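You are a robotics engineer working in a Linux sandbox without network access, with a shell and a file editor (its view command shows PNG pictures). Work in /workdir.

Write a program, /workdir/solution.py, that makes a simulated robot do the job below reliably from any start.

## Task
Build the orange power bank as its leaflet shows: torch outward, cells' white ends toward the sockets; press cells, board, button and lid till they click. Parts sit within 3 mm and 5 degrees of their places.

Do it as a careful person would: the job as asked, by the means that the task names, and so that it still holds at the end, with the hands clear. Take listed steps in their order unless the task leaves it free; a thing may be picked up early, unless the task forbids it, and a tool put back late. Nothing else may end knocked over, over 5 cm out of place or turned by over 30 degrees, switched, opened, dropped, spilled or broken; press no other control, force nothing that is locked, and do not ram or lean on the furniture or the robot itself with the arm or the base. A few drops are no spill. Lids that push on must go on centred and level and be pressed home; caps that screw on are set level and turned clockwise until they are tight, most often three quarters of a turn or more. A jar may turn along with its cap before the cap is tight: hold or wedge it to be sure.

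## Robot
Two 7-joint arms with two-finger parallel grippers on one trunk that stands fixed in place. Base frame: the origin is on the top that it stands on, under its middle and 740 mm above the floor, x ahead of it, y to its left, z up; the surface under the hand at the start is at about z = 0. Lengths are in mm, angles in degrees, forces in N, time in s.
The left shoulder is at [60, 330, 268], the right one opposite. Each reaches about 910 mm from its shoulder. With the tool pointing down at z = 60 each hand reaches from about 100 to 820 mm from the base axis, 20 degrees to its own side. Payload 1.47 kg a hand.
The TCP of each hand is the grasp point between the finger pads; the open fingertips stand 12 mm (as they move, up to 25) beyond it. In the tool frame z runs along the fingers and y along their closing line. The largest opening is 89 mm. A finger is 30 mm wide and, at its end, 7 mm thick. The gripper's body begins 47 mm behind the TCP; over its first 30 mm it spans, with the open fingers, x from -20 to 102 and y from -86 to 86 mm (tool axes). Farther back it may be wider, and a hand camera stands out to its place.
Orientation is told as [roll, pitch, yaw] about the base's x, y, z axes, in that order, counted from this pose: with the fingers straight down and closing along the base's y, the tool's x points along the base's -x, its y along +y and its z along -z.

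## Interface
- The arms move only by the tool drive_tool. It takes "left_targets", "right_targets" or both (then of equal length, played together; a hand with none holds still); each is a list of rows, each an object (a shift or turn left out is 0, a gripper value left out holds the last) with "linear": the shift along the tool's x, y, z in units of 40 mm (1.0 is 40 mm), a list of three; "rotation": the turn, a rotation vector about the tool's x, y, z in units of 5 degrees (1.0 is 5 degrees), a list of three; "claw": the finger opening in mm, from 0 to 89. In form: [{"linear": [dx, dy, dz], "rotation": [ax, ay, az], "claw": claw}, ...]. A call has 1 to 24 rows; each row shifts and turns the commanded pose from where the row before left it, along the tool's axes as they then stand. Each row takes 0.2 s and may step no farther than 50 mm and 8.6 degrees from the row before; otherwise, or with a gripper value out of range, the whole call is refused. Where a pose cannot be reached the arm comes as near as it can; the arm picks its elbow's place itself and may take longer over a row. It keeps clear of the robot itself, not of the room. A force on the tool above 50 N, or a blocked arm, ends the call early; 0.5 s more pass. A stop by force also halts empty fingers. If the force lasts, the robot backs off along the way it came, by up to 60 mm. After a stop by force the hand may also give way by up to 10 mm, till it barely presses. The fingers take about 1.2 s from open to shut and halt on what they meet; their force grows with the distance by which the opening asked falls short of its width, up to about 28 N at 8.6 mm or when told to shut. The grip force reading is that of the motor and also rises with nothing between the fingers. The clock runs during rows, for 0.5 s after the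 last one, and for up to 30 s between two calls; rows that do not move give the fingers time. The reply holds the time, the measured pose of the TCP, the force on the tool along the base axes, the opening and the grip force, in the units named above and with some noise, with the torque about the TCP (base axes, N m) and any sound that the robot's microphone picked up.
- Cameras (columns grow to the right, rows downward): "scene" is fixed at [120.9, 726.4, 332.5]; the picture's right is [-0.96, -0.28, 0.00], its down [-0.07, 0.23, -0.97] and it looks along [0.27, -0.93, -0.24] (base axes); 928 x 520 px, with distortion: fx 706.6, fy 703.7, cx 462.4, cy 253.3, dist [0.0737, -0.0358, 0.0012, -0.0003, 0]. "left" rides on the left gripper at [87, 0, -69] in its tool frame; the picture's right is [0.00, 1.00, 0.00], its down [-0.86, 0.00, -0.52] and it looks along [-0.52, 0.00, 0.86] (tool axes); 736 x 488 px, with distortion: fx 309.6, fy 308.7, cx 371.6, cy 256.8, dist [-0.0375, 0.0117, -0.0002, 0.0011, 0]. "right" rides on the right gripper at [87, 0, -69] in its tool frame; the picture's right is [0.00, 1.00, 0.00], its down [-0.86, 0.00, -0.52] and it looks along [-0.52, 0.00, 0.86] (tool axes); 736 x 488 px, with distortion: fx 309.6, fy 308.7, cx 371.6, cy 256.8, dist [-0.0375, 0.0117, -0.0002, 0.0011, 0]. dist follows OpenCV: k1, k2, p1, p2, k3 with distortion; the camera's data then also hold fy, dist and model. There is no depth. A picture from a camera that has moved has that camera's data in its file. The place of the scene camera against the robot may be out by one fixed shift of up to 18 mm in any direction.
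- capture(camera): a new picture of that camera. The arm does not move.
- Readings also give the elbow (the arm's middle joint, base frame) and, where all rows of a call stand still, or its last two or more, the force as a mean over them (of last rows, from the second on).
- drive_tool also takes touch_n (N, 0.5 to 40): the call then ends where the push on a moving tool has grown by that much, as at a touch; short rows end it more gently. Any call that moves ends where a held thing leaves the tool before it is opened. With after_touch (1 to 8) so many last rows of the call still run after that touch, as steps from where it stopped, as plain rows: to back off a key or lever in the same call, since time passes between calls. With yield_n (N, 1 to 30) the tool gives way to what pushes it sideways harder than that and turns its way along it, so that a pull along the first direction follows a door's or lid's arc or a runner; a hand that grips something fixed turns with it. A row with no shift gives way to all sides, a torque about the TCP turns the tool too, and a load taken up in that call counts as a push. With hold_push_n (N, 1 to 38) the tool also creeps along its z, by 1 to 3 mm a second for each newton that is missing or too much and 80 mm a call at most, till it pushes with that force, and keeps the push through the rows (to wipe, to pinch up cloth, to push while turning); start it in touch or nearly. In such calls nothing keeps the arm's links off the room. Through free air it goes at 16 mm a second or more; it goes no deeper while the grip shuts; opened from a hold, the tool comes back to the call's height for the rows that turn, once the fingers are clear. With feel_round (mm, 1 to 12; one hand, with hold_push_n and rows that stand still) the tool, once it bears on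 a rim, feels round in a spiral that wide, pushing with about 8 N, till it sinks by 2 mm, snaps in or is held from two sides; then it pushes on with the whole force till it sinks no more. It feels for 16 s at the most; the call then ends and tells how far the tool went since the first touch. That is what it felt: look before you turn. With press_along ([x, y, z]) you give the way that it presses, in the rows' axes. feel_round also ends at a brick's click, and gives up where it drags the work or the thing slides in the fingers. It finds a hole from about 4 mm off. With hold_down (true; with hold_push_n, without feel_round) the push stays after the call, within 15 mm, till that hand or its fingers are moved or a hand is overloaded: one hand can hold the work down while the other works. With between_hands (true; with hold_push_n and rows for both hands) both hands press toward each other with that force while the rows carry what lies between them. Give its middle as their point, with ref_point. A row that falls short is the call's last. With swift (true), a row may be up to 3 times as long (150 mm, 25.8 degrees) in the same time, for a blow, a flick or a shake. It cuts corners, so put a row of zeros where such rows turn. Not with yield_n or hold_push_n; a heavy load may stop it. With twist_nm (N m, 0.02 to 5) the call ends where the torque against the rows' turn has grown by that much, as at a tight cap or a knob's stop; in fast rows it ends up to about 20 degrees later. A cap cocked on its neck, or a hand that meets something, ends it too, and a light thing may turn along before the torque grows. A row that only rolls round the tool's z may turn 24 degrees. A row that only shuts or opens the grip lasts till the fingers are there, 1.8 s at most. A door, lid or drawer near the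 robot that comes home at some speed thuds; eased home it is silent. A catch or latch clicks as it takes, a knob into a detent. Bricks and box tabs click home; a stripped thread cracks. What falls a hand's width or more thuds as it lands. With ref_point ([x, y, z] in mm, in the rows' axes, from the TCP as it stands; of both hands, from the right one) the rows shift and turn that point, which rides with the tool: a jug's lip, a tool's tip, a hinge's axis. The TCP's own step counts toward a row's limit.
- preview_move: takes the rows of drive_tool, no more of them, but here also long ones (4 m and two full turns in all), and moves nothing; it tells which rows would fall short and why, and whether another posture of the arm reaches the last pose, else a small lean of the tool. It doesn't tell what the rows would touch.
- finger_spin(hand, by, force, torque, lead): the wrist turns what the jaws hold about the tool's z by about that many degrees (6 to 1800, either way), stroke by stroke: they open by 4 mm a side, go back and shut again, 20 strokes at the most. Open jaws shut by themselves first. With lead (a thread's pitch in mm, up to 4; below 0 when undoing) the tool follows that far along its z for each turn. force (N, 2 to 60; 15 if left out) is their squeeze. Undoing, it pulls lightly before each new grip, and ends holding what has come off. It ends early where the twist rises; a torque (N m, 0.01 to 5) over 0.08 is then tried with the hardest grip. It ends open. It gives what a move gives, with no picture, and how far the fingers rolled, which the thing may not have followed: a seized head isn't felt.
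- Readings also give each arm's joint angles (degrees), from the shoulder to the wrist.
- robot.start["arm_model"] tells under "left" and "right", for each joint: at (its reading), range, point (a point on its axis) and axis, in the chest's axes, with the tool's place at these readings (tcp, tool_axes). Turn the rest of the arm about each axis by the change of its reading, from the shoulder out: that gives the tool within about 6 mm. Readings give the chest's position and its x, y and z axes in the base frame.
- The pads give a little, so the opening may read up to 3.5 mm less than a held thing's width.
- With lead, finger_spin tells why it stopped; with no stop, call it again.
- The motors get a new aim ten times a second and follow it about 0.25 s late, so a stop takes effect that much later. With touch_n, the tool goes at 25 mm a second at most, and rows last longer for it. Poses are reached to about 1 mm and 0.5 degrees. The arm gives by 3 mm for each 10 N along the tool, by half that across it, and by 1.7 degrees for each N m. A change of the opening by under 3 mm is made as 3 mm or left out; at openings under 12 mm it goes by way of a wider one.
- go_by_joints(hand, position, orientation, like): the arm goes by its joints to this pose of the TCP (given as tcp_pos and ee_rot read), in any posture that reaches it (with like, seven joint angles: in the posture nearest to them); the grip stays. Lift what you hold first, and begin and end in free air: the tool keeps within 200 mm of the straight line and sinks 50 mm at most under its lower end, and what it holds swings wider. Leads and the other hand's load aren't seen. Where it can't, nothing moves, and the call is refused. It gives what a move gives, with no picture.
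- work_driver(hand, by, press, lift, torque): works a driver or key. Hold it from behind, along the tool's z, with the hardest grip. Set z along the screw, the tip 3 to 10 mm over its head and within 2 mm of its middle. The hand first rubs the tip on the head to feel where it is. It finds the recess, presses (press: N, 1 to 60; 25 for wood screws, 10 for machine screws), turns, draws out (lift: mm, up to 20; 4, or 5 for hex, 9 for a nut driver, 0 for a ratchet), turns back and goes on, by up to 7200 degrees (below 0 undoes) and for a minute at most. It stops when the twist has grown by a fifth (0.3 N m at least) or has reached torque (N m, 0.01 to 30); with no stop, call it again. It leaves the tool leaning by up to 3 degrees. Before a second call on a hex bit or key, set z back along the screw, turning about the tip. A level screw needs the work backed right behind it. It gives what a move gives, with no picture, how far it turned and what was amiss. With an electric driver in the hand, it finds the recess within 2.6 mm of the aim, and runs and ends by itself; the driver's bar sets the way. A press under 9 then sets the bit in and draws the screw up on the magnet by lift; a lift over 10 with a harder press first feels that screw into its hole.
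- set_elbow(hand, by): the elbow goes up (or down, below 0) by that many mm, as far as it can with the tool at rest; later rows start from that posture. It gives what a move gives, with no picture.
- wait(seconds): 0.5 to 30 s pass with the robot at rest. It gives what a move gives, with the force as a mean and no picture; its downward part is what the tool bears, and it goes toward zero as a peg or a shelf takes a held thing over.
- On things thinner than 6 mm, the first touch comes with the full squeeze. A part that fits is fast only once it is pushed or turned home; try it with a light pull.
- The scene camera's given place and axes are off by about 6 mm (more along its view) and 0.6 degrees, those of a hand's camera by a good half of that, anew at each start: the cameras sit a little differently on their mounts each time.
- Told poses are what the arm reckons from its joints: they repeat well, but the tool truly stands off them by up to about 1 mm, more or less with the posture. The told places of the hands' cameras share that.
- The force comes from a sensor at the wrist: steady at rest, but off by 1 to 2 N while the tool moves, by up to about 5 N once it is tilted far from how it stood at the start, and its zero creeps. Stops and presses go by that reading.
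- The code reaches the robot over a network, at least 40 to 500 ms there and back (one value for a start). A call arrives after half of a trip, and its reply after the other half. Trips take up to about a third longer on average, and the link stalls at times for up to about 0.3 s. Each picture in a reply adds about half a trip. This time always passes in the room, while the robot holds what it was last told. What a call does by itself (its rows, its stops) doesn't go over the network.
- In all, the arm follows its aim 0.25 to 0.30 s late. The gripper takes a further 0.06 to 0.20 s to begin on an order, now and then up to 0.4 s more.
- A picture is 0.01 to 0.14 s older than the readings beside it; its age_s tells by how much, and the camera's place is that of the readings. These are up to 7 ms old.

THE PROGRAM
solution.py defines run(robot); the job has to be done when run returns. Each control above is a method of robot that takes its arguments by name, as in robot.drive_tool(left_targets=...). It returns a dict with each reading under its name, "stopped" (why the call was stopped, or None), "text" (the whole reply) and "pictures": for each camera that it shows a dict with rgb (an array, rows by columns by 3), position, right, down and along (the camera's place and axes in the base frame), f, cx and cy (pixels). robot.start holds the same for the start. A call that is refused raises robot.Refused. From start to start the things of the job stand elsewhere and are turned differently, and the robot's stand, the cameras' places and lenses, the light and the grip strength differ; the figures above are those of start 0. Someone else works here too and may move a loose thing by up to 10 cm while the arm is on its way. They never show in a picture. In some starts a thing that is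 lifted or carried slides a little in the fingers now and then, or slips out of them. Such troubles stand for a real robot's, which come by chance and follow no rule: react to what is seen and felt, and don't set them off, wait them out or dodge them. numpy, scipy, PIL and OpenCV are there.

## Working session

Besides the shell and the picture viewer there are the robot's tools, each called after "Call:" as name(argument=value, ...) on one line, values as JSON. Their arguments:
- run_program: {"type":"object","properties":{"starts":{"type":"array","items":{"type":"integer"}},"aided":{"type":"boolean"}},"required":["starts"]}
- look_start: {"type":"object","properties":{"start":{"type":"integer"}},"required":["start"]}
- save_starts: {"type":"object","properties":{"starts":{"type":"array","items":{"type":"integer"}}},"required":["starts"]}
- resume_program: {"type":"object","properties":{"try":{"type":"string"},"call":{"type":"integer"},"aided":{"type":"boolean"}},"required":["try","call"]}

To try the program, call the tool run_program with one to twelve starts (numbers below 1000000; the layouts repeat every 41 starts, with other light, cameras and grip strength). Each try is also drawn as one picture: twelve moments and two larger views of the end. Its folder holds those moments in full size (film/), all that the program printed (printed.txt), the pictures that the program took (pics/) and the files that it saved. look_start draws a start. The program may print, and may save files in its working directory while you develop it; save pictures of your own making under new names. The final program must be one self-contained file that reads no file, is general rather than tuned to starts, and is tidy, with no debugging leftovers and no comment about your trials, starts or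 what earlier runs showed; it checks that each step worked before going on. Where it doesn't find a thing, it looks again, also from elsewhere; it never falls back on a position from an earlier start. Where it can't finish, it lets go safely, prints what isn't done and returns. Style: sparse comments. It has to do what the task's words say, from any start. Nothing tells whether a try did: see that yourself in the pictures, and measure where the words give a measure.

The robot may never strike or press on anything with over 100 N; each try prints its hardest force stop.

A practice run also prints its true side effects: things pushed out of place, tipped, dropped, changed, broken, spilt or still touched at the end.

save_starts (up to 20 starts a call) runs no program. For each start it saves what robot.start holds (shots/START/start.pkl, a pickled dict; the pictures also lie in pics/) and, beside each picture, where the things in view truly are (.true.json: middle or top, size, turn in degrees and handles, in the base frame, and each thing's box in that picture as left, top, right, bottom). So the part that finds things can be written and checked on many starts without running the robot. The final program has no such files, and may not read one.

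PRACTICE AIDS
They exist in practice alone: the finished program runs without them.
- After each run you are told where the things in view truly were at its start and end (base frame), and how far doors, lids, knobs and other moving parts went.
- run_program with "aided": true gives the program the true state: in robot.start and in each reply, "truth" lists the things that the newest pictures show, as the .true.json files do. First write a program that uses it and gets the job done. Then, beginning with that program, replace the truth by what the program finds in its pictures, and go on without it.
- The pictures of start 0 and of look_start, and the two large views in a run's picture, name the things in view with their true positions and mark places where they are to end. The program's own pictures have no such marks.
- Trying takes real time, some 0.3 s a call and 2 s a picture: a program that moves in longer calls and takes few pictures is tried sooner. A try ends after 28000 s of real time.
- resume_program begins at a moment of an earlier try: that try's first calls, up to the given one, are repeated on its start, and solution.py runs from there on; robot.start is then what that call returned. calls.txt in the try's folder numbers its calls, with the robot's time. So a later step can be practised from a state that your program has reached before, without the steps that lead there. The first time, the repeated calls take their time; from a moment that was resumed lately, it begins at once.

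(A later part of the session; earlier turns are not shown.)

```bash
cd /workdir && cat src/d_parts.py src/e_find.py
```

```text
# ---------------------------------------------------------------- parts (x runs from the torch to the sockets)

RIM, FLOOR, PEDESTAL = 11.35, 2.25, 9.1
SLOTS = {"torch plate": -90.45, "contact plate": -16.82, "socket plate": 90.45}
BAYS = (-53.05, 19.45)
LANE = 11.12
CELL_RADIUS, BUTTON_X, BOARD_X = 9.25, 63.07, 71.57
LEAN = 15  # of the hand, to lay a cell in beside its neighbour
STEEP = 57  # of the hand, to take a lying part so that it can be stood up
SIDES = (-1, 1)


def tip_of(opening):
    """How far the fingertips stand beyond the TCP."""
    return np.sqrt(55 ** 2 - (opening / 2 - 9) ** 2) - 30.04


FINGER_SEAT = twist(np.array([0.42, 0.05, -0.55, 0.06, -0.57, 0.02]))


@functools.lru_cache(40)
def finger_shape(opening):
    tip, half = tip_of(opening), opening / 2 + 0.15
    solids, links = [], []
    for s in SIDES:
        solids += [slab((tip - 38.3, tip - 0.3), (-15.1, 15.1), 4.1, (s * half, s * (half + 1.75)), 1, "black", 3),
                   slab((tip - 40, tip), (-16, 16), 3.1, (s * (half + 1.75), s * (half + 6.75)), 1, "black", 3),
                   box((-7.6, 7.6), (s * (half + 6.75), s * (half + 13.85)), (tip - 10.65, tip - 60), "black")]
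        links += [box((-20, 18.5), (s * (half + 3), s * (half + 30)), (tip - 38, tip - 80)),
                  box((-20, 18.5), (s * (half - 1), s * (half + 45)), (tip - 46, tip - 80))]
    return Shape(solids, 1.5, links)


def shell_shape():
    inner = (-20.75, 20.75)
    solids = [box((-94, 94), inner, (0, FLOOR)), box((55.05, 86.1), (-15, 15), (0, PEDESTAL))]
    for s in SIDES:
        solids += [box((-94, 94), (s * 20.75, s * 23.2), (0, RIM)), box((s * 92.2, s * 94), inner, (0, 5.2))]
        solids += [box((t * 92.2, t * 94), (s * 18.1, s * 20.75), (0, RIM)) for t in SIDES]
        y, z = s * 11.35, (1, FLOOR + 0.12)
        for plus, minus in ((-31, -77.15), (41.5, -4.65)):
            solids += [box((plus - 6.55, plus + 6.55), (y - 1.3, y + 1.3), z, "ink"),
                       box((plus - 1.3, plus + 1.3), (y - 6.55, y + 6.55), z, "ink"),
                       box((minus - 4.27, minus + 4.27), (y - 1.3, y + 1.3), z, "ink")]
    ribs = (((-88.7, -86.1), RIM), ((-20, -18.5), 10), ((-15.13, -13.6), 10), ((52.5, 55.05), RIM), ((86.1, 88.7), PEDESTAL))
    solids += [box(x, inner, (0, top)) for x, top in ribs]
    solids += [box(x, (-1.5, 1.5), (0, RIM)) for x in ((-86.1, -20), (-13.6, 52.5))]
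    tabs = [box(x, (s * 6, s * 16), (4, 16)) for x in ((-86.4, -85.6), (52.2, 53.2)) for s in SIDES]
    return Shape(solids, 2.5, tabs)


def lid_shape():
    solids = [box((-94, 94), (-23.2, 23.2), (12.6, 15)), drum(6.88, (14, 15.1), 2, "ink", (BUTTON_X, 0))]
    for s in SIDES:
        solids += [box((-94, 94), (s * 20.75, s * 23.2), (0, 12.6)), box((s * 92.2, s * 94), (-18.1, 18.1), (9, 12.6))]
        solids += [box((t * 92.2, t * 94), (s * 18.1, s * 20.75), (0, 12.6)) for t in SIDES]
    return Shape(solids, 2.0)


def plate_shape(paint):
    return Shape([Solid([(-20.27, 0), (20.27, 0), (20.27, 19.1), (18.37, 21), (-18.37, 21), (-20.27, 19.1)], -1.24, 1.24, 0, paint)], 1.0)


SHAPES = {
    "shell": shell_shape(), "lid": lid_shape(),
    "torch plate": plate_shape("white"), "contact plate": plate_shape("blue"), "socket plate": plate_shape("black"),
    "cell": Shape([drum(CELL_RADIUS, (-32, 21.2), 0, "green"), drum(CELL_RADIUS + 0.1, (21.2, 32), 0, "white")], 1.5),
    "board": Shape([box((-15.5, 13.6), (-19.5, 19.5), (0, 1.55), "red"), box((-12.05, -4.95), (-3.5, 3.5), (1, 3.6), "ink"),
                    box((-12.9, -6.2), (9.15, 15.8), (1, 5.5), "ink")]
                   + [box((0.1, 15), (s * 2.46, s * 15.5), (1.5, 8.2), "ink") for s in SIDES], 1.0),
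    "button": Shape([drum(6.1, (0, 13.5), 2, "yellow")], 1.5),
    "pad": Shape([box((-32, 32), (-19.5, 19.5), (0, 3), "grey")], 1.5),
    "cell rest": Shape([box((-30, 30), (-75, 75), (0, 4), "white")], 3.0, [box((s * 20, s * 27), (-69, 69), (0, 6.5)) for s in SIDES]),
    "plate rest": Shape([box((-52, 52), (-26, 26), (0, 4), "grey")]
                        + [box((x - 4, x + 4), (-23, 23), (0, 10), "grey") for x in (-38, 0, 38)], 3.0),
    "board rest": Shape([box((-24, 24), (-28, 28), (0, 3), "white"), box((-12, 12), (-15, 15), (0, 12.5), "white")], 3.0),
    "pad rest": Shape([box((-35, 35), (-52, 52), (0, 3), "white")]
                      + [box((-29, 29), (y - 14, y + 14), (0, 12.5), "white") for y in (-31, 31)], 3.0),
    "arm base": Shape([drum(65, (0, 14), 2, "white"), drum(54, (0, 300), 2, "white")], 50.0),
    "mast": Shape([drum(54, (0, 70), 2, "grey")], 50.0),
}

# A part that has fallen over is a kind of its own, with z up. It is righted, or brought a step nearer to that,
# by a turn that takes its -x end down; a part that is let go short of level drops the rest of the way.
HALF_TURN = flat(0, 0, 0, 180)
PLATE_LAID = frame((-10.5, 0, 1.24), turn_about(1, 90))
Fallen = collections.namedtuple("Fallen", "part laid turn marks")
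FALLEN = {
    "lying torch plate": Fallen("torch plate", PLATE_LAID, 90, [drum(6.3, (2, 2.6), 2, "ink", (3, 0)), drum(4.6, (2, 2.9), 2, "yellow", (3, 0))]),
    "prone torch plate": Fallen("torch plate", PLATE_LAID @ HALF_TURN, 90, []),
    "lying contact plate": Fallen("contact plate", PLATE_LAID, 90, [box((-2.3, 7.6), (s * 6.1, s * 16.1), (2, 2.6), "ink") for s in SIDES]),
    "lying socket plate": Fallen("socket plate", PLATE_LAID, 90, [box((-2, 4.2), (s * 2.2, s * 15.7), (2, 2.6), "ink") for s in SIDES]),
    "prone board": Fallen("board", frame((0, 0, 8.2), turn_about(1, 180)), 108, []),
    "lying button": Fallen("button", frame((-6.75, 0, 6.1), turn_about(1, 90)), 78, []),
    "upturned button": Fallen("button", frame((0, 0, 13.5), turn_about(1, 180)), 66, []),
}
SHAPES.update((kind, Shape([solid.moved(f.laid) for solid in SHAPES[f.part].solids] + f.marks, 1.0)) for kind, f in FALLEN.items())
ROUND_TOPPED = Shape([drum(radius, span, 0, "yellow", (0, 6.1)) for radius, span in ((6.1, (-6.75, 5.6)), (5.1, (5.6, 6.75)))], 0.7)
ON_END = frame((0, 10.5, 20.27), turn_about(0, 90))


# ---------------------------------------------------------------- grasps

class Grasp:
    """The tool's pose in a part's frame. Those that are not direct serve only to bring a part to a better spot.

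    With a probe, the fingers go up to that much deeper, till they touch what the part lies on."""

    def __init__(self, width, tips, yaw, shift=0.0, lean=0.0, direct=True, price=0.0, probe=0.0, aside=0.0):
        corner = 12.5 * abs(np.sin(np.radians(lean)))
        self.tips = frame((shift, 0, tips + corner)) @ down(0, 0, 0, yaw) @ frame((aside, 0, 0), turn_about(1, lean))
        self.pose = self.tips @ frame((0, 0, -tip_of(width)))
        self.width, self.direct, self.probe = width, direct, probe
        self.price = price + abs(lean) + 0.04 * lean ** 2


def grasps_of(kind):
    ways, leans = (0, 180), (0, -12, 12, -24, 24)
    if kind in SLOTS:
        return [Grasp(2.5, tips - abs(lean) / 20, yaw, 0, lean, price=10 * (tips - 11)) for tips in (11, 14) for yaw in (-90, 90) for lean in leans]
    if kind == "lying button":
        return [Grasp(12.2, 2.8, 0, -4, STEEP)] + [
            Grasp(width, 2, yaw + way, 0, lean, False, abs(aside), 0, aside + 6 * np.sign(lean))
            for width, yaw in ((12.2, 0), (13.5, 90)) for way in ways for lean in leans for aside in ((0, 4 * np.sign(lean)) if lean else (0, -9, 9))]
    if kind == "upturned button":
        return [Grasp(12.2, 2.8, 0, -6, STEEP)] + [Grasp(12.2, 5.5, yaw, 7.5, 0, False) for yaw in ways]
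    if kind in FALLEN:
        long, short, shift = (39, 30, 2.5) if kind == "prone board" else (40.5, 21, -1.5)
        return ([Grasp(long, 3.5, 0, shift, STEEP, probe=4.5)]
                + [Grasp(width, 2.8, yaw + way, 0, lean, False, abs(aside), 4.5, aside + 12.5 * np.sign(lean))
                   for width, yaw, reach in ((long, 0, 6), (short, 90, 14)) for way in ways
                   for lean in (0, -15, 15, -30, 30, 45) for aside in (0, -reach, reach)])
    if kind == "cell":
        return ([Grasp(18.5, -2.2, yaw, shift, 0, price=abs(shift)) for yaw in ways for shift in (0, -13, 13)]
                + [Grasp(18.5, -6, yaw, shift, lean, False, abs(shift)) for yaw in ways for shift in (0, -24, 24)
                   for lean in (0, -18, 18, -32, 32)]
                + [Grasp(64, -5, yaw, 0, lean, False, 10 + abs(aside), 0, aside) for yaw in (-90, 90)
                   for lean, aside in ((0, 0), (0, -9), (0, 9), (-25, 0), (25, 0), (-25, -12), (25, 12))])
    if kind == "board":
        return ([Grasp(31, 3, yaw, -0.7, lean, lean == 0) for yaw in ways for lean in (0, -10, 10)]
                + [Grasp(31, 5, yaw, shift, 0, False, 20) for yaw in ways for shift in (-0.7, 11, 18)]
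                + [Grasp(31, 2.5, yaw, 7.5, lean, False, 0, 0, 9 * np.sign(lean)) for yaw in ways for lean in (-20, 20, -32, 32)]
                + [Grasp(30.5, 2.3, yaw, 0, 0, False, 60 + abs(aside), 4.5, aside) for yaw in (-90, 90) for aside in (0, -12, 12)])
    if kind == "button":
        return ([Grasp(12.2, 5.5, yaw, 7.5) for yaw in ways]
                + [Grasp(12.2, 2.5, 0, 0, lean, False) for lean in (0, -18, 18, -32, 32, 45)])
    if kind == "pad":
        return ([Grasp(39, -3 - abs(lean) / 20, 0, 0, lean) for lean in leans]
                + [Grasp(39, 2.8, 0, shift, 0, True, 60 + abs(shift), 5) for shift in (0, -14, 14)]
                + [Grasp(64, 2.8, 90, 0, 0, False, 70 + abs(aside), 5, aside) for aside in (0, -10, 10)])
    return ([Grasp(46.4, 3, yaw, shift, lean, price=abs(shift)) for yaw in ways for shift in (0, -30, 30) for lean in leans]
            + [Grasp(46.4, tips, yaw, shift, 0, False, abs(shift) + 4 * tips) for tips in (6, 10) for yaw in ways
               for shift in (0, -50, 50, -72, 72) if kind == "lid"])


POINTING = [Grasp(0, 0, yaw, 0, lean) for lean in (0, -12, 12, -24, 24) for yaw in (0, 180)]


def twins_of(kind):
    """Turns that leave a part looking the same, each with a price."""
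    if kind == "cell":
        return [(frame(rot=turn_about(0, a)), 2 * abs(a)) for a in (0, -8, 8, -LEAN, LEAN)]
    turns = range(0, 360, 30) if kind in ("button", "upturned button") else (0, 180) if kind == "pad" else (0,)
    return [(flat(0, 0, 0, a), 0) for a in turns]


class Thing:
    """A stray thing may lean on others. Sure is the weight of what has shown which way round it lies."""

    def __init__(self, kind, pose, stray=False, sure=0.05):
        self.kind, self.pose, self.stray, self.sure, self.shape = kind, pose, stray, sure, SHAPES[kind]
        self.part = FALLEN[kind].part if kind in FALLEN else kind

    def play(self, shift, height, turn):
        """How far off the pose may be, along and about its own axes."""
        half = np.ptp(self.shape.corners, axis=0) / 2
        lean = np.minimum(3 * height, 100 * height / half[[1, 0]]) if self.stray else (0, 4 * (self.kind in SLOTS) + (self.kind == "cell"))
        spin = (0, 1, 1) if self.kind in ("cell", "lying button") else self.part != "button"
        return np.r_[shift, shift, height, np.maximum(np.r_[lean, turn] * spin, 0.02)]

    def grounded(self, pose):
        """A measured pose, kept from sinking into the table. The button is too small to show a slight tilt there."""
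        low = apply(pose, self.shape.corners)[:, 2].min()
        if self.part == "button" and low < 2 and tilt_of(pose) < 12:
            return flat(*pose[:2, 3], 0, yaw_of(pose))
        return raised(pose, max(0, -low))

    def foot(self, pose):
        """The middle of the edge that is lowest in this pose."""
        return self.shape.corners[np.argmin(apply(pose, self.shape.corners)[:, 2])] * [1, 0, 1]

    def standing(self):
        turn = frame(rot=turn_about(1, -FALLEN[self.kind].turn))
        return turn @ frame(-self.foot(turn))

    def put_at(self, pose):
        """The thing as it is after it has been let go in this pose."""
        if self.kind not in FALLEN or tilt_of(pose) < 45:
            return Thing(self.kind, pose, sure=self.sure)
        thing = Thing(self.part, pose @ FALLEN[self.kind].laid)
        if self.kind == "upturned button":
            thing = Thing("lying button", thing.pose @ inv(FALLEN["lying button"].laid), sure=1)
        foot, yaw = thing.foot(thing.pose), np.degrees(np.arctan2(-thing.pose[0, 1], thing.pose[1, 1]))
        thing.pose = flat(*apply(thing.pose, foot)[:2], 0, yaw) @ flat(-foot[0], 0)
        return thing


FIXTURES = [Thing("mast", flat(0, 0))] + [Thing("arm base", flat(*SHOULDER[hand][:2])) for hand in HANDS]


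class Load:
    """A part in a hand; the offset is its pose in the tool's frame."""

    def __init__(self, hand, thing, grasp, offset, width):
        self.hand, self.thing, self.grasp, self.offset, self.width = hand, thing, grasp, offset, width

    def balls(self):
        corners = self.thing.shape.corners
        low, high = corners.min(0), corners.max(0)
        spots = [(x, y, low[2] + 4) for x in np.linspace(low[0] + 4, high[0] - 4, 4) for y in (low[1] + 4, high[1] - 4)]
        return [(*p, 5) for p in apply(self.offset, spots)]

    def gone(self, width, grip):
        return width < self.width - min(4, 0.5 * self.width) or grip < 0.8


STEPS = ([(kind, flat(x, 0, FLOOR)) for kind, x in SLOTS.items()]
         + [("cell", flat(x, s * LANE, FLOOR + CELL_RADIUS + 0.2)) for x in BAYS for s in SIDES]
         + [("board", flat(BOARD_X, 0, PEDESTAL)), ("button", flat(BUTTON_X, 0, PEDESTAL + 3.6))]
         + [("pad", flat(x, 0, FLOOR + 2 * CELL_RADIUS + 0.2)) for x in BAYS] + [("lid", flat(0, 0, RIM))])
MISTAKES = {"shell": [HALF_TURN], "cell": [flat(-10.8, 0, 0, 180)]}  # poses that look much alike from afar
RESTING = {"cell": CELL_RADIUS}
RACK = {"torch plate": flat(-38, 0, 4), "contact plate": flat(0, 0, 4), "socket plate": flat(38, 0, 4)}
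RESTING_PADS = [Thing("pad", flat(0, 31 * s, 13)) for s in SIDES]
PRESS_SPOTS = {"cell": [(x, 0, CELL_RADIUS) for x in (0, 0, 1, 12, -12)], "board": [(x, 0, 8.2) for x in (0, -8, 4)],
               "button": [(0, 0, 13.5)] * 2, "lid": [(x, 0, 15) for x in (0, -45, 35)]}

# entry: height over its seat at which a part meets the shell. proud: how far it may stand up when let go.
# slide: the least shift in the fingers that the camera can tell. leeway: how far off it may lie before it is pressed.
Manner = collections.namedtuple("Manner", "entry proud slide leeway nudges")
ROUND_ABOUT = [(0, 0), (0, 0), (1.2, 0), (-1.2, 0), (0, 1.2), (0, -1.2), (2.4, 0), (-2.4, 0)]
ALONG_SLOT = [(0, 0), (0, 3), (0, -3), (0, 0), (0, 6), (0, -6)]
ALONG_BAY = [(0, 0), (1.3, 0), (-1.3, 0), (2.8, 0), (-2.8, 0), (0, 0)]
MANNERS = {kind: Manner(RIM - FLOOR + 2, 5, 3, 3, ALONG_SLOT) for kind in SLOTS}
MANNERS.update(cell=Manner(RIM - FLOOR, 5.5, 2, 4, ALONG_BAY), board=Manner(3.5, 6.3, 2.2, 2.2, ROUND_ABOUT),
               button=Manner(2, 7, 2.5, 2.3, ROUND_ABOUT), pad=Manner(1, 4, np.inf, 2, ROUND_ABOUT),
               lid=Manner(14.5, 2.8, 0.8, 3, [(0, 0), (0, 0), (0, 0.6), (0, -0.6)]))


# ---------------------------------------------------------------- finding
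< truncated lines 253-331 >
...shape.corners)
        low, high = corners.min(0), corners.max(0)
        self.half, middle = (high - low)[:2] / 2, (high + low)[:2] / 2
        ways = [(u, s) for s in SIDES for u in (-0.7, -0.25, 0.25, 0.7)]
        ways = np.array(ways + [way[::-1] for way in ways])
        outward = np.where(np.abs(ways) == 1, ways, 0)
        edge = middle + ways * self.half
        self.top = np.median(self.spots[self.paints == self.paint, 2])
        self.hub_paint = self.paints[np.argmin(norm(self.spots[:, :2] - middle))]
        self.hub_top = np.median(self.spots[self.paints == self.hub_paint, 2])
        self.rim = np.vstack([np.c_[edge + outward * out, np.full(len(edge), z)]
                              for out, z in ((-np.minimum(3, self.half), self.top), (4, high[2]), (4, low[2]))])

    def painted(self, colours):
        """How well each spot's colour goes with its paint."""
        out = np.zeros(colours.shape[:-1])
        for paint in set(self.paints):
            out[..., self.paints == paint] = likeness(colours[..., self.paints == paint, :], paint)
        return out

    def match(self, shots, pose):
        points = apply(pose, self.spots)
        weights = np.array([self.weights * shot.shows(points) for shot in shots])
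        painted = self.painted(np.array([shot.colours(shot.pixels(points)[None])[0] for shot in shots]))
        return (weights * painted).sum() / (weights.sum() + 0.03)


def lens_glow(shots, pose):
    """How yellow the torch plate's outer face shows where its lens belongs."""
    spots = apply(pose, [(-1.6, y, z) for y in (-2, 2) for z in (12, 15)])
    colours = [shot.colours(shot.pixels(spots)[None])[0].mean(0) for shot in shots if apply(inv(pose), shot.camera[:3, 3])[0] < -20]
    return max([((r + g) / 2 - b) / (r + g + b + 30) for r, g, b in colours], default=0.05)


class Chart:
    """Pictures from well above the table, searched for the things of the job."""

    def __init__(self, shots, room):
        self.shots, self.room = [evenly_lit(shot) for shot in shots], room
        self.x, self.y = (30, room.front + 25), (room.mat_right - 70, room.mat_right + 700)
        self.open, self.grounds = [], []
        for shot in self.shots:
            self.open.append(ndimage.binary_erosion(on_plane(shot, 10, self.x, self.y, 5)[1].any(2), iterations=2, border_value=1))
            small = cv2.resize(np.minimum(shot.rgb, 255).astype(np.uint8), None, fx=0.25, fy=0.25, interpolation=cv2.INTER_AREA)
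            self.grounds.append(cv2.resize(cv2.medianBlur(small, 41), tuple(shot.size.tolist())).astype(np.float32))

    def views(self, points):
        """For each picture: the points' colours, the ground's colours there, and how much they count."""
        i, j = (np.clip(np.rint((points[..., k] - span[0]) / 5), 0, self.open[0].shape[k] - 1).astype(int) for k, span in enumerate((self.x, self.y)))
        for shot, clear, ground in zip(self.shots, self.open, self.grounds):
            uv = shot.pixels(points).astype(np.float32)
            yield shot.colours(uv), sample(ground, uv), clear[i, j] * (350 / norm(points - shot.camera[:3, 3])) ** 4

    def shade(self, pose):
        points = apply(pose, level_grid(0, (-18, 19), (-3, 4), 3))
        sums = np.sum([((colours.mean(-1) * weight).sum(), weight.sum()) for colours, _, weight in self.views(points)], 0)
        return sums[0] / (sums[1] + 1e-3)

    def gap(self):
        """The middle of the largest patch of the table that no picture shows well, if there is one."""
        points = level_grid(10, (70, self.room.front), self.room.mat_right + np.array([-20, 640]), 10)
        blank = sum(weight for _, _, weight in self.views(points)) < 0.25
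        for thing in FIXTURES:
            blank &= norm(points[..., :2] - thing.pose[:2, 3]) > 110
        depth = ndimage.distance_transform_edt(blank)
        return points[np.unravel_index(np.argmax(depth), depth.shape)][:2] if depth.max() > 2 else None

    def seeds(self, pattern, step):
        points = level_grid(pattern.hub_top, self.x, self.y, step)
        votes, total = 0, 1e-3
        for colours, ground, weight in self.views(points):
            votes = votes + weight * likeness(colours, pattern.hub_paint) * contrast(colours, ground, pattern.hub_paint)
            total = total + weight
        near = ndimage.binary_dilation(votes / total > 0.45, iterations=1 + int(0.5 * pattern.half.min() / step))
        return points[near]

    def scores(self, pattern, places):
        """How well a pattern goes with the pictures at each (x, y, yaw)."""
        n = len(pattern.spots)
        points = np.vstack([pattern.spots, pattern.rim]) @ np.swapaxes(turn_about(2, places[:, 2]), 1, 2) + (places * [1, 1, 0])[:, None]
        sums = np.zeros((4, len(places)))
        for colours, _, weight in self.views(points.astype(np.float32)):
            painted = pattern.painted(colours[:, :n])
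            inner, *outer = np.split(colours[:, n:], 3, 1)
            edged = np.maximum(*(contrast(inner, o, pattern.paint) for o in outer)) * np.maximum(likeness(inner, pattern.paint), 0.5)
            w, v = weight[:, :n] * pattern.weights, np.min(np.split(weight[:, n:], 3, 1), 0) / edged.shape[1]
            sums += [(w * painted).sum(1), w.sum(1), (v * edged).sum(1), v.sum(1)]
        return sums[0] / (sums[1] + 0.03) * sums[2] / (sums[3] + 0.03)

    def candidates(self, pattern, count, others, supports=None, near=None):
        """The best few poses for a pattern, apart from each other and from other things, with their scores."""
        def remoteness(places):
            return 0 if near is None else np.minimum(norm(places[:, :2] - near), 250) / 1200

        step = np.clip(pattern.half.min() / 3.5, 2, 6)
        turn = min(45, np.degrees(2 * step / pattern.half.max()))
        seeds = self.seeds(pattern, step)
        for thing in others:
            seeds = seeds[~beneath(thing, seeds, 0.5 * pattern.half.min() + 2)]
        if supports:
            seeds = seeds[np.any([beneath(thing, seeds, pattern.half.max()) for thing in supports], 0)]
        places = np.array([(x, y, yaw) for x, y, _ in seeds for yaw in np.arange(0, 360, turn)]).reshape(-1, 3)
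        scores = np.concatenate([self.scores(pattern, places[i:i + 4000]) for i in range(0, len(places), 4000)] + [[]]) - remoteness(places)
        nearby = np.array(list(itertools.product((0, -1, 1, -2, 2), repeat=3))) * [step, step, turn] / 4
        found = []
        while len(found) < count and len(scores) and scores.max() > 0.2:
            tries = places[np.argmax(scores)] + nearby
            finer = self.scores(pattern, tries) - remoteness(tries)
            x, y, yaw = tries[np.argmax(finer)]
            found.append((finer.max(), flat(x, y, 0, yaw)))
            inside = np.abs(apply(inv(found[-1][1]), places * [1, 1, 0])[:, :2])
            scores[(inside < pattern.half + max(0.7 * pattern.half.min(), 6)).all(1)] = 0
        return found

    def measure(self, kind, guess, cover=(), doubt=3):
        sigma = (doubt, doubt, 0.25 if kind == "cell" else 0.1, 0.02, 0.02, {"button": 0.02, "cell": 4}.get(kind, doubt))
        blinds = [Thing(thing.kind, guess @ thing.pose) for thing in cover]
        return fit([(shot.among(blinds), SHAPES[kind]) for shot in self.shots], guess, sigma)

    def find(self, kind, stance, others, count=1, cover=(), least=0.42):
        """Up to so many things of a kind that stand in this way; cover gives parts that stand on or by it."""
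        pattern = Pattern([Thing(kind, stance)] + [Thing(thing.kind, stance @ thing.pose) for thing in cover])
        found = []
        for score, place in self.candidates(pattern, count + 1, others) if count else ():
            guesses = [place @ stance @ turn for turn in [np.eye(4)] + MISTAKES.get(kind, [])]
            pose, share = max((self.measure(kind, guess, cover) for guess in guesses), key=lambda f: f[1])
            self.note("find", kind, score, share, pose)
            if min(score, share) > least:
                found.append((score + share, Thing(kind, pose)))
        return [thing for _, thing in sorted(found, key=lambda f: -f[0])[:count]]

    def confirm(self, kind, guess):
        """The thing, if it is about there."""
        pose, share = self.measure(kind, guess)
        score = self.scores(Pattern([Thing(kind, flat(0, 0, pose[2, 3]))]), np.array([[*pose[:2, 3], yaw_of(pose)]]))[0]
        self.note("confirm", kind, score, share, pose)
        return [Thing(kind, pose)] if score > 0.3 and share > 0.35 else []

    def follow(self, thing):
        """The pose of a rest that may have been pushed a little."""
        cover = RESTING_PADS if thing.kind == "pad rest" else ()
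        fits = [self.measure(thing.kind, thing.pose, cover)]
        if fits[0][1] < 0.6:
            fits += [self.measure(thing.kind, thing.pose @ flat(x, y), cover, 6) for x, y in itertools.product((0, -14, 14, -28, 28), repeat=2)]
        pose, share = max(fits, key=lambda f: f[1])
        self.note("confirm", thing.kind, fits[0][1], share, pose)
        return pose if share > 0.6 else thing.pose

    def settle(self, thing, others):
        """Fits a guessed thing to the pictures and tells how well it suits them."""
        views = [(shot, thing.shape) for shot in self.shots]
        for shift in (3, 1.5):
            thing.pose, share = fit(views, thing.pose, thing.play(shift, shift if thing.stray else 0.3, 1.3 * shift))
        pattern = Pattern([Thing(thing.kind, np.eye(4))])
        free = np.all([t.shape.distance(apply(inv(t.pose) @ thing.pose, pattern.spots)) > -0.5 for t in others], 0)
        return share * pattern.match(self.shots, thing.pose) * free.mean()

    def hunt(self, part, last, things, wrong, slots, least):
        """A part that may lie anyhow, also on other things, or be at one of these slots; wrong are (thing, doubt) for earlier finds."""
        def rated(thing, bonus=0.0):
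            merit = self.settle(thing, things)
            doubt = sum(weight for t, weight in wrong if t.kind == thing.kind and norm((thing.pose - t.pose)[:2, 3]) < 8)
            doubt += 0.2 * (thing.pose[0, 3] > self.room.front) + norm((thing.pose - last)[:2, 3]) / 2500
            known = any(t.part == part and norm((thing.pose - t.pose)[:3, 3] / [9, 9, 2]) < 1 for t in things)
            self.note("hunt", thing.kind, bonus, merit, thing.pose)
            return [(merit + bonus - doubt, merit, thing)] * int(merit > least and not known)

        guesses, alike = [], FIXTURES + [thing for thing in things if thing.part == part]
        for kind in [part] + [kind for kind in FALLEN if FALLEN[kind].part == part and kind in PATCHES]:
            stances = [(z, flat(0, 0, z + RESTING.get(kind, 0))) for z in ((0, 4, 12) if kind in SLOTS else (0, 6, 12, 20))]
            for z, stance in stances + [(0, ON_END)] * (kind in SLOTS):
                found = self.candidates(Pattern([Thing(kind, stance)]), 3, alike if z else FIXTURES + things, things if z > 4 else None, last[:2, 3])
                for score, place in found:
                    turned = kind in SLOTS and place[:2, 0] @ last[:2, 0] < 0
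                    guesses.append((score, Thing(kind, place @ flat(0, 0, 0, 180 * turned) @ stance, kind not in SLOTS or z > 4)))
        found = [f for pose in slots for y in (-4, 4) for f in rated(Thing(part, pose @ flat(0, y), part not in SLOTS), 0.12)]
        found += [f for _, thing in sorted(guesses, key=lambda guess: -guess[0])[:12] for f in rated(thing)]
        for _, merit, thing in sorted(found, key=lambda f: -f[0])[:1]:
            if merit < 0.7 and thing.kind not in SLOTS:
                found += [f for pose in leanings(thing) for f in rated(Thing(thing.kind, pose, True), -0.04)]
            for yaw in range(0, 180, 30) if part == "button" else ():
                found += rated(Thing("lying button", flat(*thing.grounded(thing.pose)[:3, 3], yaw), True))
        return [Thing(thing.kind, thing.grounded(thing.pose), True) for _, _, thing in sorted(found, key=lambda f: -f[0])[:1]]


def leanings(thing):
    """Poses in which a thing leans steeply, with its top about where it is now."""
    top = np.array([0, 0, thing.shape.corners[:, 2].max()])
    for axis, side in itertools.product((0,) if thing.kind == "lid" else (1,) if thing.part in ("cell", "button") else (0, 1), SIDES):
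        pose = flat(*apply(thing.pose, top), yaw_of(thing.pose)) @ frame(rot=turn_about(axis, 28 * side)) @ frame(-top)
        yield raised(pose, max(0, -apply(pose, thing.shape.corners)[:, 2].min()))


def find_shell(chart, last, fitted):
    """The shell, or None. A fit at the place where it was last seen counts as a find like any other."""
    found = chart.find("shell", flat(0, 0), FIXTURES, cover=fitted, least=0.6 - 0.025 * len(fitted))
    fits = [chart.measure("shell", thing.pose, fitted) for thing in found + ([last] if last else [])]
    pose, share = max(fits, key=lambda f: f[1], default=(None, 0))
    return Thing("shell", pose) if found or share > 0.75 else None


def find_as_laid_out(chart, shell, wanted, rests):
    """The loose parts among those wanted. Brings the rests, kept by their kind, up to date."""
    loose = chart.find("lid", flat(0, 0), FIXTURES + [shell], wanted["lid"], least=0.5)

    def taken(*kinds):
        return FIXTURES + [shell] + loose + [rests[kind] for kind in kinds if kind in rests]

    rests.update((thing.kind, thing) for thing in chart.find("cell rest", flat(0, 0), taken(), least=0.7))
    loose += chart.find("cell", flat(0, 0, CELL_RADIUS + 1), taken(), wanted["cell"])
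    plates = [kind for kind in RACK if wanted[kind]]
    for kind in [kind for kind in ("contact plate", "socket plate") if kind in plates][:1]:
        beside = [Thing(k, inv(RACK[kind]) @ RACK[k]) for k in plates if k != kind]
        for plate in chart.find(kind, flat(0, 0, 4), taken(), cover=beside):
            turned = not beside and "plate rest" in rests and rests["plate rest"].pose[:2, 0] @ plate.pose[:2, 0] < 0
            rests["plate rest"] = Thing("plate rest", plate.pose @ flat(0, 0, 0, 180 * turned) @ inv(RACK[kind]))
    for kind in plates if "plate rest" in rests else ():
        loose += chart.confirm(kind, rests["plate rest"].pose @ RACK[kind])
    for board in chart.find("board", flat(0, 0, 13), taken("plate rest"), wanted["board"]):
        rests["board rest"] = Thing("board rest", board.pose @ flat(-0.8, 0, -13))
        loose.append(board)
    loose += chart.find("button", flat(0, 0), taken("plate rest"), wanted["button"])
    for rest in chart.find("pad rest", flat(0, 0), taken("plate rest", "cell rest", "board rest"), min(wanted["pad"], 1), RESTING_PADS, 0.52):
        rests["pad rest"] = rest
        for pad in (rest.pose @ pad.pose for pad in RESTING_PADS):
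            if chart.shade(raised(pad, 3)) < 0.89 * chart.shade(raised(rest.pose, 3)):
                loose.append(Thing("pad", chart.measure("pad", pad)[0]))
    return loose
```

```bash
cd /workdir && sed -n 1,430p src/f_job.py
```

```text
# ---------------------------------------------------------------- the job

HOVER = 42.0
ROCKING = 4.0
SURVEYS = [(340, [(290, 320), (290, 120), (320, 520)]), (270, [(200, 480), (370, 400), (200, 250), (370, 170)])]
SQUEEZE = {"pad": 4.5}
SIDE_VIEWS = [(-55, 42), (-25, 45), (10, 45), (-55, 0), (35, 0)]
LID_VIEWS = [(-10, 80), (-45, 76), (25, 76), (-10, 68), (-70, 68), (50, 68)]
Reach = collections.namedtuple("Reach", "cost pose posture opening lift")
NO_REACH = Reach(np.inf, None, None, None, None)
Plan = collections.namedtuple("Plan", "cost hand thing grasp pick put")


def finger_room(tool, opening, things, heights=(0, 5, 10, 16)):
    """The least gap that the fingers keep to the table and to these things as they come down to a pose."""
    fingers = finger_shape(round(opening))
    points = apply(tool @ FINGER_SEAT, np.vstack([fingers.points[::2], fingers.hull[-32:]]))
    gap = points[:, 2].min()
    balls = BALLS[BALLS[:, 0] == 7]
    points = np.vstack([points + h * UP for h in heights] + [apply(tool, balls[:, 1:4])])
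    radii = np.r_[np.zeros(len(points) - len(balls)), balls[:, 4] + 2]
    for thing in things:
        if norm(thing.pose[:2, 3] - tool[:2, 3]) < 240:
            gap = min(gap, (thing.shape.distance(apply(inv(thing.pose), points)) - radii).min())
    return gap


def least_lift(kind, tool, opening, things):
    """How far over its place a part has to be let go so that the fingers can open."""
    lifts = np.arange(0, {"cell": 13.5, "pad": 6}.get(kind, 2.5), 0.5)
    return next((h for h in lifts if finger_room(raised(tool, h), opening, things, (0, 3)) > 0.3), np.inf)


def rear_of(thing, pose):
    return apply(pose, thing.shape.corners)[:, 0].min()


def level(pose):
    return flat(*pose[:3, 3], yaw_of(pose))


class Builder(Arms):
    def __init__(self, robot):
        super().__init__(robot)
        self.mount = {}
        self.hand = "left"
        self.shell = None
        self.todo = list(STEPS)
        self.loose, self.fitted, self.rests = [], [], {}
        self.lost, self.misread, self.barred = {}, [], []
        self.stale, self.settled = True, False
        self.clicks_before, self.fumbles, self.pad_alarms = 0, 0, 0

    def built(self):
        return [Thing(thing.kind, self.shell.pose @ thing.pose) for thing in self.fitted]

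    def around(self, but=None):
        things = self.loose + list(self.rests.values()) + FIXTURES + [self.shell]
        return [thing for thing in things + (self.built() if but is not self.shell else []) if thing is not but]

    def clicked(self):
        return self.clicks > self.clicks_before

    def held(self, shot):
        return [Thing(self.load.thing.kind, shot.tool @ self.load.offset)] if self.load else []

    # ------------------------------------------------------------ looking

    def look(self, hand):
        self.read(self.robot.wait(seconds=0.5))
        picture = self.robot.capture(camera=hand)["pictures"][hand]
        shot = Shot(picture, self.pose(hand)[:3, 3], self.width(hand), self.mount.get(hand, NOMINAL_MOUNT))
        shot.blinds = [(finger_shape(round(shot.opening)), shot.tool @ FINGER_SEAT, 1.0)]
        return shot

    def find_room(self):
        """Places the room by the work mat, as the hands see it from where they stand or from higher up."""
        for _ in range(3):
            with contextlib.suppress(Missing):
                return Room(np.array(mat_corner([self.look(hand) for hand in HANDS])) - [6, 0])
            for hand in HANDS:
                self.line(hand, raised(self.aim[hand], 30))
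        raise Trouble("the work mat is not to be seen")

    def calibrate(self, hand):
        """Finds how the camera sits on the hand from where it sees the fingers."""
        views = []
        for opening in (89, 50, 15):
            self.claw(hand, opening)
            shot = self.look(hand)
            shot.camera, shot.blinds = NOMINAL_MOUNT, []
            views.append((shot, finger_shape(shot.opening)))
        seat, _ = fit(views, FINGER_SEAT, [4, 3, 4, 0.4, 0.4, 0.4])
        seat, share = fit(views, seat, [1, 1, 1, 0.3, 0.3, 0.3], False)
        self.note("calibrated", hand, share, untwist(inv(FINGER_SEAT) @ seat))
        if share < 0.6:
            raise Trouble("the %s camera does not see its fingers" % hand)
        self.mount[hand] = FINGER_SEAT @ inv(seat) @ NOMINAL_MOUNT

    def view_from(self, x, y, height, hands=HANDS):
        """Pictures (one, or none if it is out of reach) from over this point of the table."""
        options = []
        for hand in [self.load.hand] if self.load else hands:
            for yaw, lean in itertools.product((0, 180, 90, -90), (28, 16)):
                tool = down(0, 0, 0, yaw) @ frame(rot=turn_about(1, lean))
                camera = tool @ NOMINAL_MOUNT
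                tool[:3, 3] = np.array([x, y, 0]) + camera[:3, 2] * height / camera[2, 2] - camera[:3, 3]
                cost, chain = choose_posture(self.room, hand, [tool], PARKED[other(hand)], self.bulk(hand), self.joints(hand), 4.0)
                if chain:
                    options.append((cost + 30 * (hand != self.hand) + 30 * (yaw % 180 != 0) - lean, hand, chain[0]))
        for _, hand, posture in sorted(options, key=lambda option: option[0])[:3]:
            try:
                self.go(hand, posture)
            except Barred:
                continue
            if not self.load:
                self.claw(hand, 0)
            shot = self.look(hand)
            return [shot.among(FIXTURES + self.held(shot), 2.0)]
        return []

    def wanted(self):
        """The parts still to be fitted that are not in a hand."""
        return collections.Counter(kind for kind, _ in self.todo) - collections.Counter([self.load.thing.part] if self.load else [])

    def lacking(self):
        return self.wanted() - collections.Counter(thing.part for thing in self.loose)

    def survey(self):
        """Looks the table over for the shell and for the parts that are still to be fitted."""
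        self.rise(self.hand)
        shots = []
        for part, side in itertools.product(set(self.lost) & set(self.wanted()), SIDES):
            shots += self.view_from(self.lost[part][0, 3], self.lost[part][1, 3] + 60 * side, 220)
        for height, spots in SURVEYS:
            for x, y in spots:
                shots += self.view_from(x, self.room.mat_right + y, height)
            for _ in range(2):
                gap = Chart(shots, self.room).gap()
                shots += [] if gap is None else self.view_from(min(gap[0], self.room.front - 110), gap[1], height)
            if self.shell is None:
                self.room = Room(np.array(mat_corner(shots)) - [5, 0])
            shell = find_shell(Chart(shots, self.room), self.shell, self.fitted)
            if shell and not np.any([shot.shows(apply(shell.pose, shell.shape.corners[:8])) for shot in shots], 0).all():
                shots += self.view_from(*shell.pose[:2, 3], height)
                shell = find_shell(Chart(shots, self.room), self.shell, self.fitted)
            self.shell = shell or self.shell
            if self.shell:
                self.take_stock(Chart(shots, self.room), thorough=height == SURVEYS[-1][0])
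            self.note("stock", len(shots), int(bool(shell)), dict(self.lacking()))
            if shell and not self.lacking():
                break
        if self.shell is None:
            raise Missing("the shell is not to be seen")
        self.stale = False

    def take_stock(self, chart, thorough):
        """Brings the poses of the loose parts and of the rests up to date."""
        wanted = self.wanted() - collections.Counter({part: 2 for part in self.lost if part not in ("cell", "lid")})
        self.loose = find_as_laid_out(chart, self.shell, wanted, self.rests)
        for thing in self.loose:
            thing.stray = thing.part in self.lost
        for rest in self.rests.values() if self.lost else ():
            rest.pose = chart.follow(rest)
        for part in list(self.lacking().elements()):
            seats = [self.shell.pose @ seat for kind, seat in self.todo if kind == part]
            slots = []
            if part == "pad":
                slots = [seat @ flat(x, y) for seat in seats for x, y in ((0, 0), (0, -12), (0, 12), (-8, 0), (8, 0))]
                slots += [rest.pose @ pad.pose for rest in self.rests.values() if rest.kind == "pad rest" for pad in RESTING_PADS]
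            elif part in RACK:
                slots = seats + [rest.pose @ RACK[part] for rest in self.rests.values() if rest.kind == "plate rest"]
            if thorough or part in self.lost:
                self.loose += chart.hunt(part, self.lost.get(part, self.shell.pose), self.around(), self.misread, slots,
                                         0.14 if thorough else 0.25)

    def side_looks(self, hand, shifts, count):
        """Pictures from beside the place where the hand hovers, one from each side at most."""
        home, posture, shots = self.aim[hand], self.joints(hand), {}
        ahead = unit(np.cross(home[:3, 1], -UP))
        for (along, across), side in itertools.product(shifts, SIDES):
            if len(shots) < count and side not in shots:
                if self.glide(hand, frame(along * ahead + side * across * np.cross(-UP, ahead)) @ home):
                    shots[side] = self.look(hand)
                self.travel(hand, posture)
        return list(shots.values())

    def sight(self, hand, thing):
        """Measures a loose part from the hovering hand."""
        shots = self.side_looks(hand, SIDE_VIEWS, 1 + (thing.part in SLOTS or thing.stray)) + [self.look(hand)]
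        shots = [shot.among(self.around(thing) + (self.built() if thing is self.shell else [])) for shot in shots]
        sigma = thing.play(3, 2 if thing.kind == "cell" or thing.stray else 1.5, 3)
        views = [(shot, thing.shape) for shot in shots]
        pose, share = fit(views, thing.pose, sigma)
        self.note("sight", thing.kind, thing.pose, pose, share)
        rivals = []
        if thing.kind == "torch plate":
            self.note("lens", "", lens_glow(shots, pose), lens_glow(shots, pose @ HALF_TURN))
            rivals = [(pose @ HALF_TURN, lens_glow(shots, pose @ HALF_TURN) - lens_glow(shots, pose) - 0.08)]
        elif thing.kind == "lying button":
            misfits = [sum(outline_misfit(shot, ROUND_TOPPED, T) for shot in shots) for T in (pose, pose @ HALF_TURN)]
            thing.sure -= misfits[0] - misfits[1]
            rivals = [(pose @ HALF_TURN, -thing.sure)]
            thing.sure = abs(thing.sure) + 0.1
            self.note("ends", thing.kind, misfits[0], misfits[1])
        elif thing.part not in ("shell", "pad", "button") and thing.kind not in SLOTS:
            pattern = Pattern([Thing(thing.kind, np.eye(4))])
            merit = share + pattern.match(shots, pose) + 0.1 * (thing.kind not in FALLEN)
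            fits = [fit(views, pose @ turn, sigma) for turn in [HALF_TURN] + MISTAKES.get(thing.kind, [])]
            rivals = [(turned, rival + pattern.match(shots, turned) - merit) for turned, rival in fits if rival > 0.5]
            self.note("way", thing.kind, merit, [round(lead, 2) for _, lead in rivals])
        for turned, lead in rivals:
            if lead > 0:
                thing.pose = turned if thing.stray else level(turned)
                raise Barred("the %s lies the other way round" % thing.part)
        if share < (0.65 if thing.part == "button" else 0.5):
            raise Missing("the %s is not where it was" % thing.part)
        pose = level(pose) if thing.kind in SLOTS or (thing.kind in FALLEN and tilt_of(pose) < 3.5) else pose
        thing.pose = thing.grounded(pose) if thing.stray else pose

    def sight_shell(self, shots, doubt, cover=()):
        """Measures the shell together with the parts that are fast in it, since its own ends are often hidden."""
        built = self.built()
        views = [(shot.among(built + self.held(shot) + list(cover), 1.0), self.shell.shape) for shot in shots]
        for thing, placed in zip(self.fitted, built):
            if len(built) > 3 and thing.kind not in ("cell", "pad"):
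                others = [t for t in built if t is not placed] + [self.shell, *cover]
                shape = Shape([solid.moved(thing.pose) for solid in thing.shape.solids], 3.0)
                views += [(shot.among(others + self.held(shot), 0.4), shape) for shot in shots]
        pose, share = (fit_lengthwise if doubt > 2 else fit)(views, self.shell.pose, [doubt, doubt, 0.8, 0.1, 0.1, doubt / 2])
        self.note("shell", "", self.shell.pose, pose, share)
        if share < 0.6:
            raise Missing("the shell is not where it was")
        self.shell.pose = level(pose)

    def sight_load(self, shot):
        """Measures how the part sits between the fingers."""
        load = self.load
        guess = shot.tool @ load.offset
        closing = np.abs(load.offset[1, :3])
        for doubt in (1.5, 4):
            pose, share = fit([(shot, load.thing.shape)], guess, doubt * np.r_[1.02 - closing, 0.03 + 1.4 * closing])
            self.note("load", load.thing.kind, guess, pose, share)
            if share > 0.65:
                if norm(apply(pose, load.thing.shape.corners) - apply(guess, load.thing.shape.corners)).max() > MANNERS[load.thing.kind].slide:
                    load.offset = inv(shot.tool) @ pose
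                    self.note("slid", load.thing.kind)
                return
        if share < 0.35 and load.thing.kind not in SLOTS:
            raise Stuck("the %s sits badly in the fingers" % load.thing.kind)

    # ------------------------------------------------------------ planning

    def is_barred(self, hand, tool):
        return any(h == hand and norm(untwist(inv(T) @ tool)) < 6 for h, T in self.barred)

    def posture(self, hand, tool, opening, near):
        if self.is_barred(hand, tool):
            return np.inf, None
        cost, chain = choose_posture(self.room, hand, [raised(tool, HOVER), tool], PARKED[other(hand)], finger_balls(opening), near, 4.0)
        return cost, chain and chain[0]

    def reach_part(self, hand, thing, grasp):
        best, things = NO_REACH, self.around(thing)
        for twin, price in twins_of(thing.kind):
            pose = thing.pose @ twin
            tool = pose @ grasp.pose
            gap, opening = max((min(finger_room(tool, w, things), 3) + w / 100, w)
                               for w in (max(grasp.width + slack, 14) for slack in ((7,) if grasp.probe else (12, 6))))
            gap = min(gap, finger_room(tool, grasp.width, things, (0,)) + 1) if thing.stray else gap
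            if price < best.cost and gap > 1.2 - 0.3 * grasp.probe:
                cost, posture = self.posture(hand, tool, opening, self.joints(hand))
                cost += price + 8 * max(0, 3 - gap) + 80 * max(0, 1.2 - gap) + 120 * grasp.probe * max(0, abs(tool[2, 1]) - 0.05)
                if cost < best.cost:
                    best = Reach(cost, pose, posture, opening, 0)
        return best

    def reach_place(self, hand, places, thing, hold, width, near):
        """The easiest of some (pose, price) places for a part held with the tool at this pose in its frame."""
        best, opening, things = NO_REACH, max(width + 4.5, 12), self.around(thing)
        for pose, price in places:
            tool = pose @ hold
            lift = least_lift(thing.kind, tool, opening, things)
            price += 3 * lift + 14 * max(0, lift - 6.5)
            if price < best.cost:
                cost, posture = self.posture(hand, raised(tool, lift), opening, near)
                if cost + price < best.cost:
                    best = Reach(cost + price, pose, posture, opening, lift)
        return best

    def seats(self, kind, seat):
        return [(self.shell.pose @ seat @ twin, price) for twin, price in twins_of(kind)[:1 if kind == "button" else None]]

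    def plan(self, things, places, direct=True):
        best = Plan(np.inf, *[None] * 5)
        for grasp in sorted(grasps_of(things[0].kind), key=lambda g: g.price) if places else ():
            for hand, thing in itertools.product(HANDS, things):
                apart = self.shell.shape.distance(apply(inv(self.shell.pose) @ thing.pose, thing.shape.corners)).min()
                price = grasp.price + 15 * (hand != self.hand) + np.clip(apart, 0, 30)
                if price < best.cost and (grasp.direct or not direct):
                    pick = self.reach_part(hand, thing, grasp)
                    if price + pick.cost < best.cost:
                        put = self.reach_place(hand, places, thing, grasp.pose, grasp.width, pick.posture)
                        if price + pick.cost + put.cost < best.cost:
                            best = Plan(price + pick.cost + put.cost, hand, thing, grasp, pick, put)
        return best

    def is_free(self, thing, pose, gap):
        outline = apply(pose, thing.shape.points[::3])
        nearest_first = sorted(self.around(thing), key=lambda t: norm((t.pose - pose)[:2, 3]))
        return (outline[:, 0].max() < self.room.front and outline[:, 1].min() > self.room.mat_right
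                and all(t.shape.distance(apply(inv(t.pose), outline)).min() > gap for t in nearest_first))

    def free_spots(self, thing):
        """Places on the table, nearest to the shell first, where a part would lie well apart from all else."""
        grid = level_grid(0, (200, self.room.front - 90), self.room.mat_right + np.array([100, 540]), 25).reshape(-1, 3)
        for x, y, _ in grid[np.argsort(norm(grid - self.shell.pose[:3, 3]))]:
            poses = [flat(x, y, RESTING.get(thing.kind, 0), yaw_of(self.shell.pose) + a) for a in (0, 180, 90, 270)]
            poses = [T for T in poses if self.is_free(thing, T, 24)]
            if poses:
                yield poses

    def is_handy(self, pose, limit=100):
        """Whether every seat can be reached with an upright hand if the shell stands like this."""
        for kind, seat in sorted(self.todo, key=lambda step: -abs(step[1][0, 3])):
            tools = [(hand, pose @ seat @ twin @ grasp.pose, grasp.width + 5) for hand in HANDS for grasp in grasps_of(kind)
                     for twin, _ in twins_of(kind)[:2 if kind == "pad" else 1] if grasp.direct and grasp.price == 0]
            if not any(self.posture(hand, tool, opening, None)[0] < limit for hand, tool, opening in tools):
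                return False
        return True

    def is_easy(self, thing):
        return any(self.reach_part(hand, thing, grasp).cost < 90 for grasp in grasps_of(thing.kind) if grasp.direct for hand in HANDS)

    def order_lanes(self):
        """Leaves that lane of a bay for last over which the hand can lean more easily."""
        def effort(step):
            pose = self.shell.pose @ step[1] @ frame(rot=turn_about(0, -LEAN * np.sign(step[1][1, 3])))
            return min(self.posture(hand, pose @ grasp.pose, 23, None)[0] for hand in HANDS for grasp in grasps_of("cell") if grasp.direct)

        self.todo[:2] = sorted(self.todo[:2], key=effort, reverse=True)

    # ------------------------------------------------------------ handling

    def go(self, hand, posture):
        if np.abs(self.joints(other(hand)) - PARKED[other(hand)]).max() > 6:
            self.travel(other(hand), PARKED[other(hand)])
        self.hand = hand
        self.travel(hand, posture)
        if hand not in self.mount:
            self.calibrate(hand)

    def make_ready(self, hand, opening):
        if hand not in self.mount:
            self.view_from(330, self.room.mat_right + 280, 300, [hand])
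        self.claw(hand, opening)

    def hover(self, hand, posture, tool):
        try:
            self.go(hand, posture)
            if not self.open_line(hand, tool):
                raise Barred("the %s hand cannot come down there" % hand)
        except Barred:
            self.barred.append((hand, tool))
            raise

    def take(self, plan):
        hand, thing, grasp = plan.hand, plan.thing, plan.grasp
        thing.pose = plan.pick.pose
        self.make_ready(hand, plan.pick.opening)
        self.hover(hand, plan.pick.posture, thing.pose @ grasp.pose)
        self.claw(hand, plan.pick.opening)
        seen, self.clicks_before = False, self.clicks
        try:
            self.sight(hand, thing)
            seen = True
            offset = self.grip(hand, thing, grasp, plan.pick.opening)
        except Missing:
            self.lost[thing.part] = thing.pose
            self.misread.append((thing, 0.06 if seen else 0.2))
            self.fumbles += seen
            raise
        self.fumbles = 0
        self.loose = [t for t in self.loose if t is not thing]
        self.load = Load(hand, thing, grasp, offset, self.width(hand))
        self.line(hand, raised(self.aim[hand], 18), 4)
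        if self.clicked() and thing is not self.shell:
            self.line(hand, raised(self.aim[hand], -18), 3, touch_n=4)
            self.release(plan.pick.opening)
            self.loose.append(thing)
            raise Barred("the %s has clicked in as it was taken" % thing.part)
        self.line(hand, raised(self.aim[hand], HOVER - 18))

    def grip(self, hand, thing, grasp, opening):
        """Shuts the hovering hand on a part and returns the part's pose in the tool's frame."""
        goal = thing.pose @ grasp.pose
        if thing.stray and finger_room(goal, opening, self.around(thing)) < -0.25 * grasp.probe:
            raise Barred("the fingers have no room beside the %s" % thing.part)
        self.line(hand, raised(goal, 22))
        if not self.line_up(hand, raised(goal, 0.4 * grasp.probe), (3, 0.8 if thing.kind in SLOTS else 2), 5):
            self.barred.append((hand, goal))
            self.line(hand, raised(goal, HOVER))
            raise Missing("the fingers met something on their way to the %s" % thing.part)
        growth = (tip_of(opening) - tip_of(grasp.width)) * goal[2, 2]
        if grasp.probe and self.line(hand, raised(goal, -grasp.probe - growth), 0.8, rest=1, touch_n=3):
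            self.note("table", thing.kind, goal, self.pose(hand), self.force(hand))
            self.line(hand, raised(self.aim[hand], growth - 0.2), rest=1)
        offset = inv(self.pose(hand)) @ thing.pose
        offset[1, 3], offset[:3, :3] = inv(grasp.pose)[1, 3], grasp.pose[:3, :3].T
        for _ in range(3):
            if not self.drive(hand, [{"claw": max(grasp.width - SQUEEZE.get(thing.kind, 9), 0)}, {}, {}]):
                break
        self.note("shut", thing.kind, goal, self.pose(hand), (self.width(hand), self.state[hand + "_grasp_force"], self.force(hand)))
        give = 0.7 if thing.kind != "pad" else 2 if self.state[hand + "_grasp_force"] < 8 else 4.5
        if abs(self.width(hand) - grasp.width + give) > min(2, 0.5 * grasp.width):
            self.barred.append((hand, goal))
            self.claw(hand, opening)
            self.line(hand, raised(goal, HOVER))
            raise Missing("the fingers did not close on the %s" % thing.part)
        return offset

    def release(self, opening):
        hand, self.load = self.load.hand, None
        for _ in range(2):
            if not self.drive(hand, [{"claw": float(opening)}, {}, {}]):
                break
        self.line(hand, raised(self.aim[hand], 14), 4)
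        self.line(hand, raised(self.aim[hand], HOVER - 14))
```

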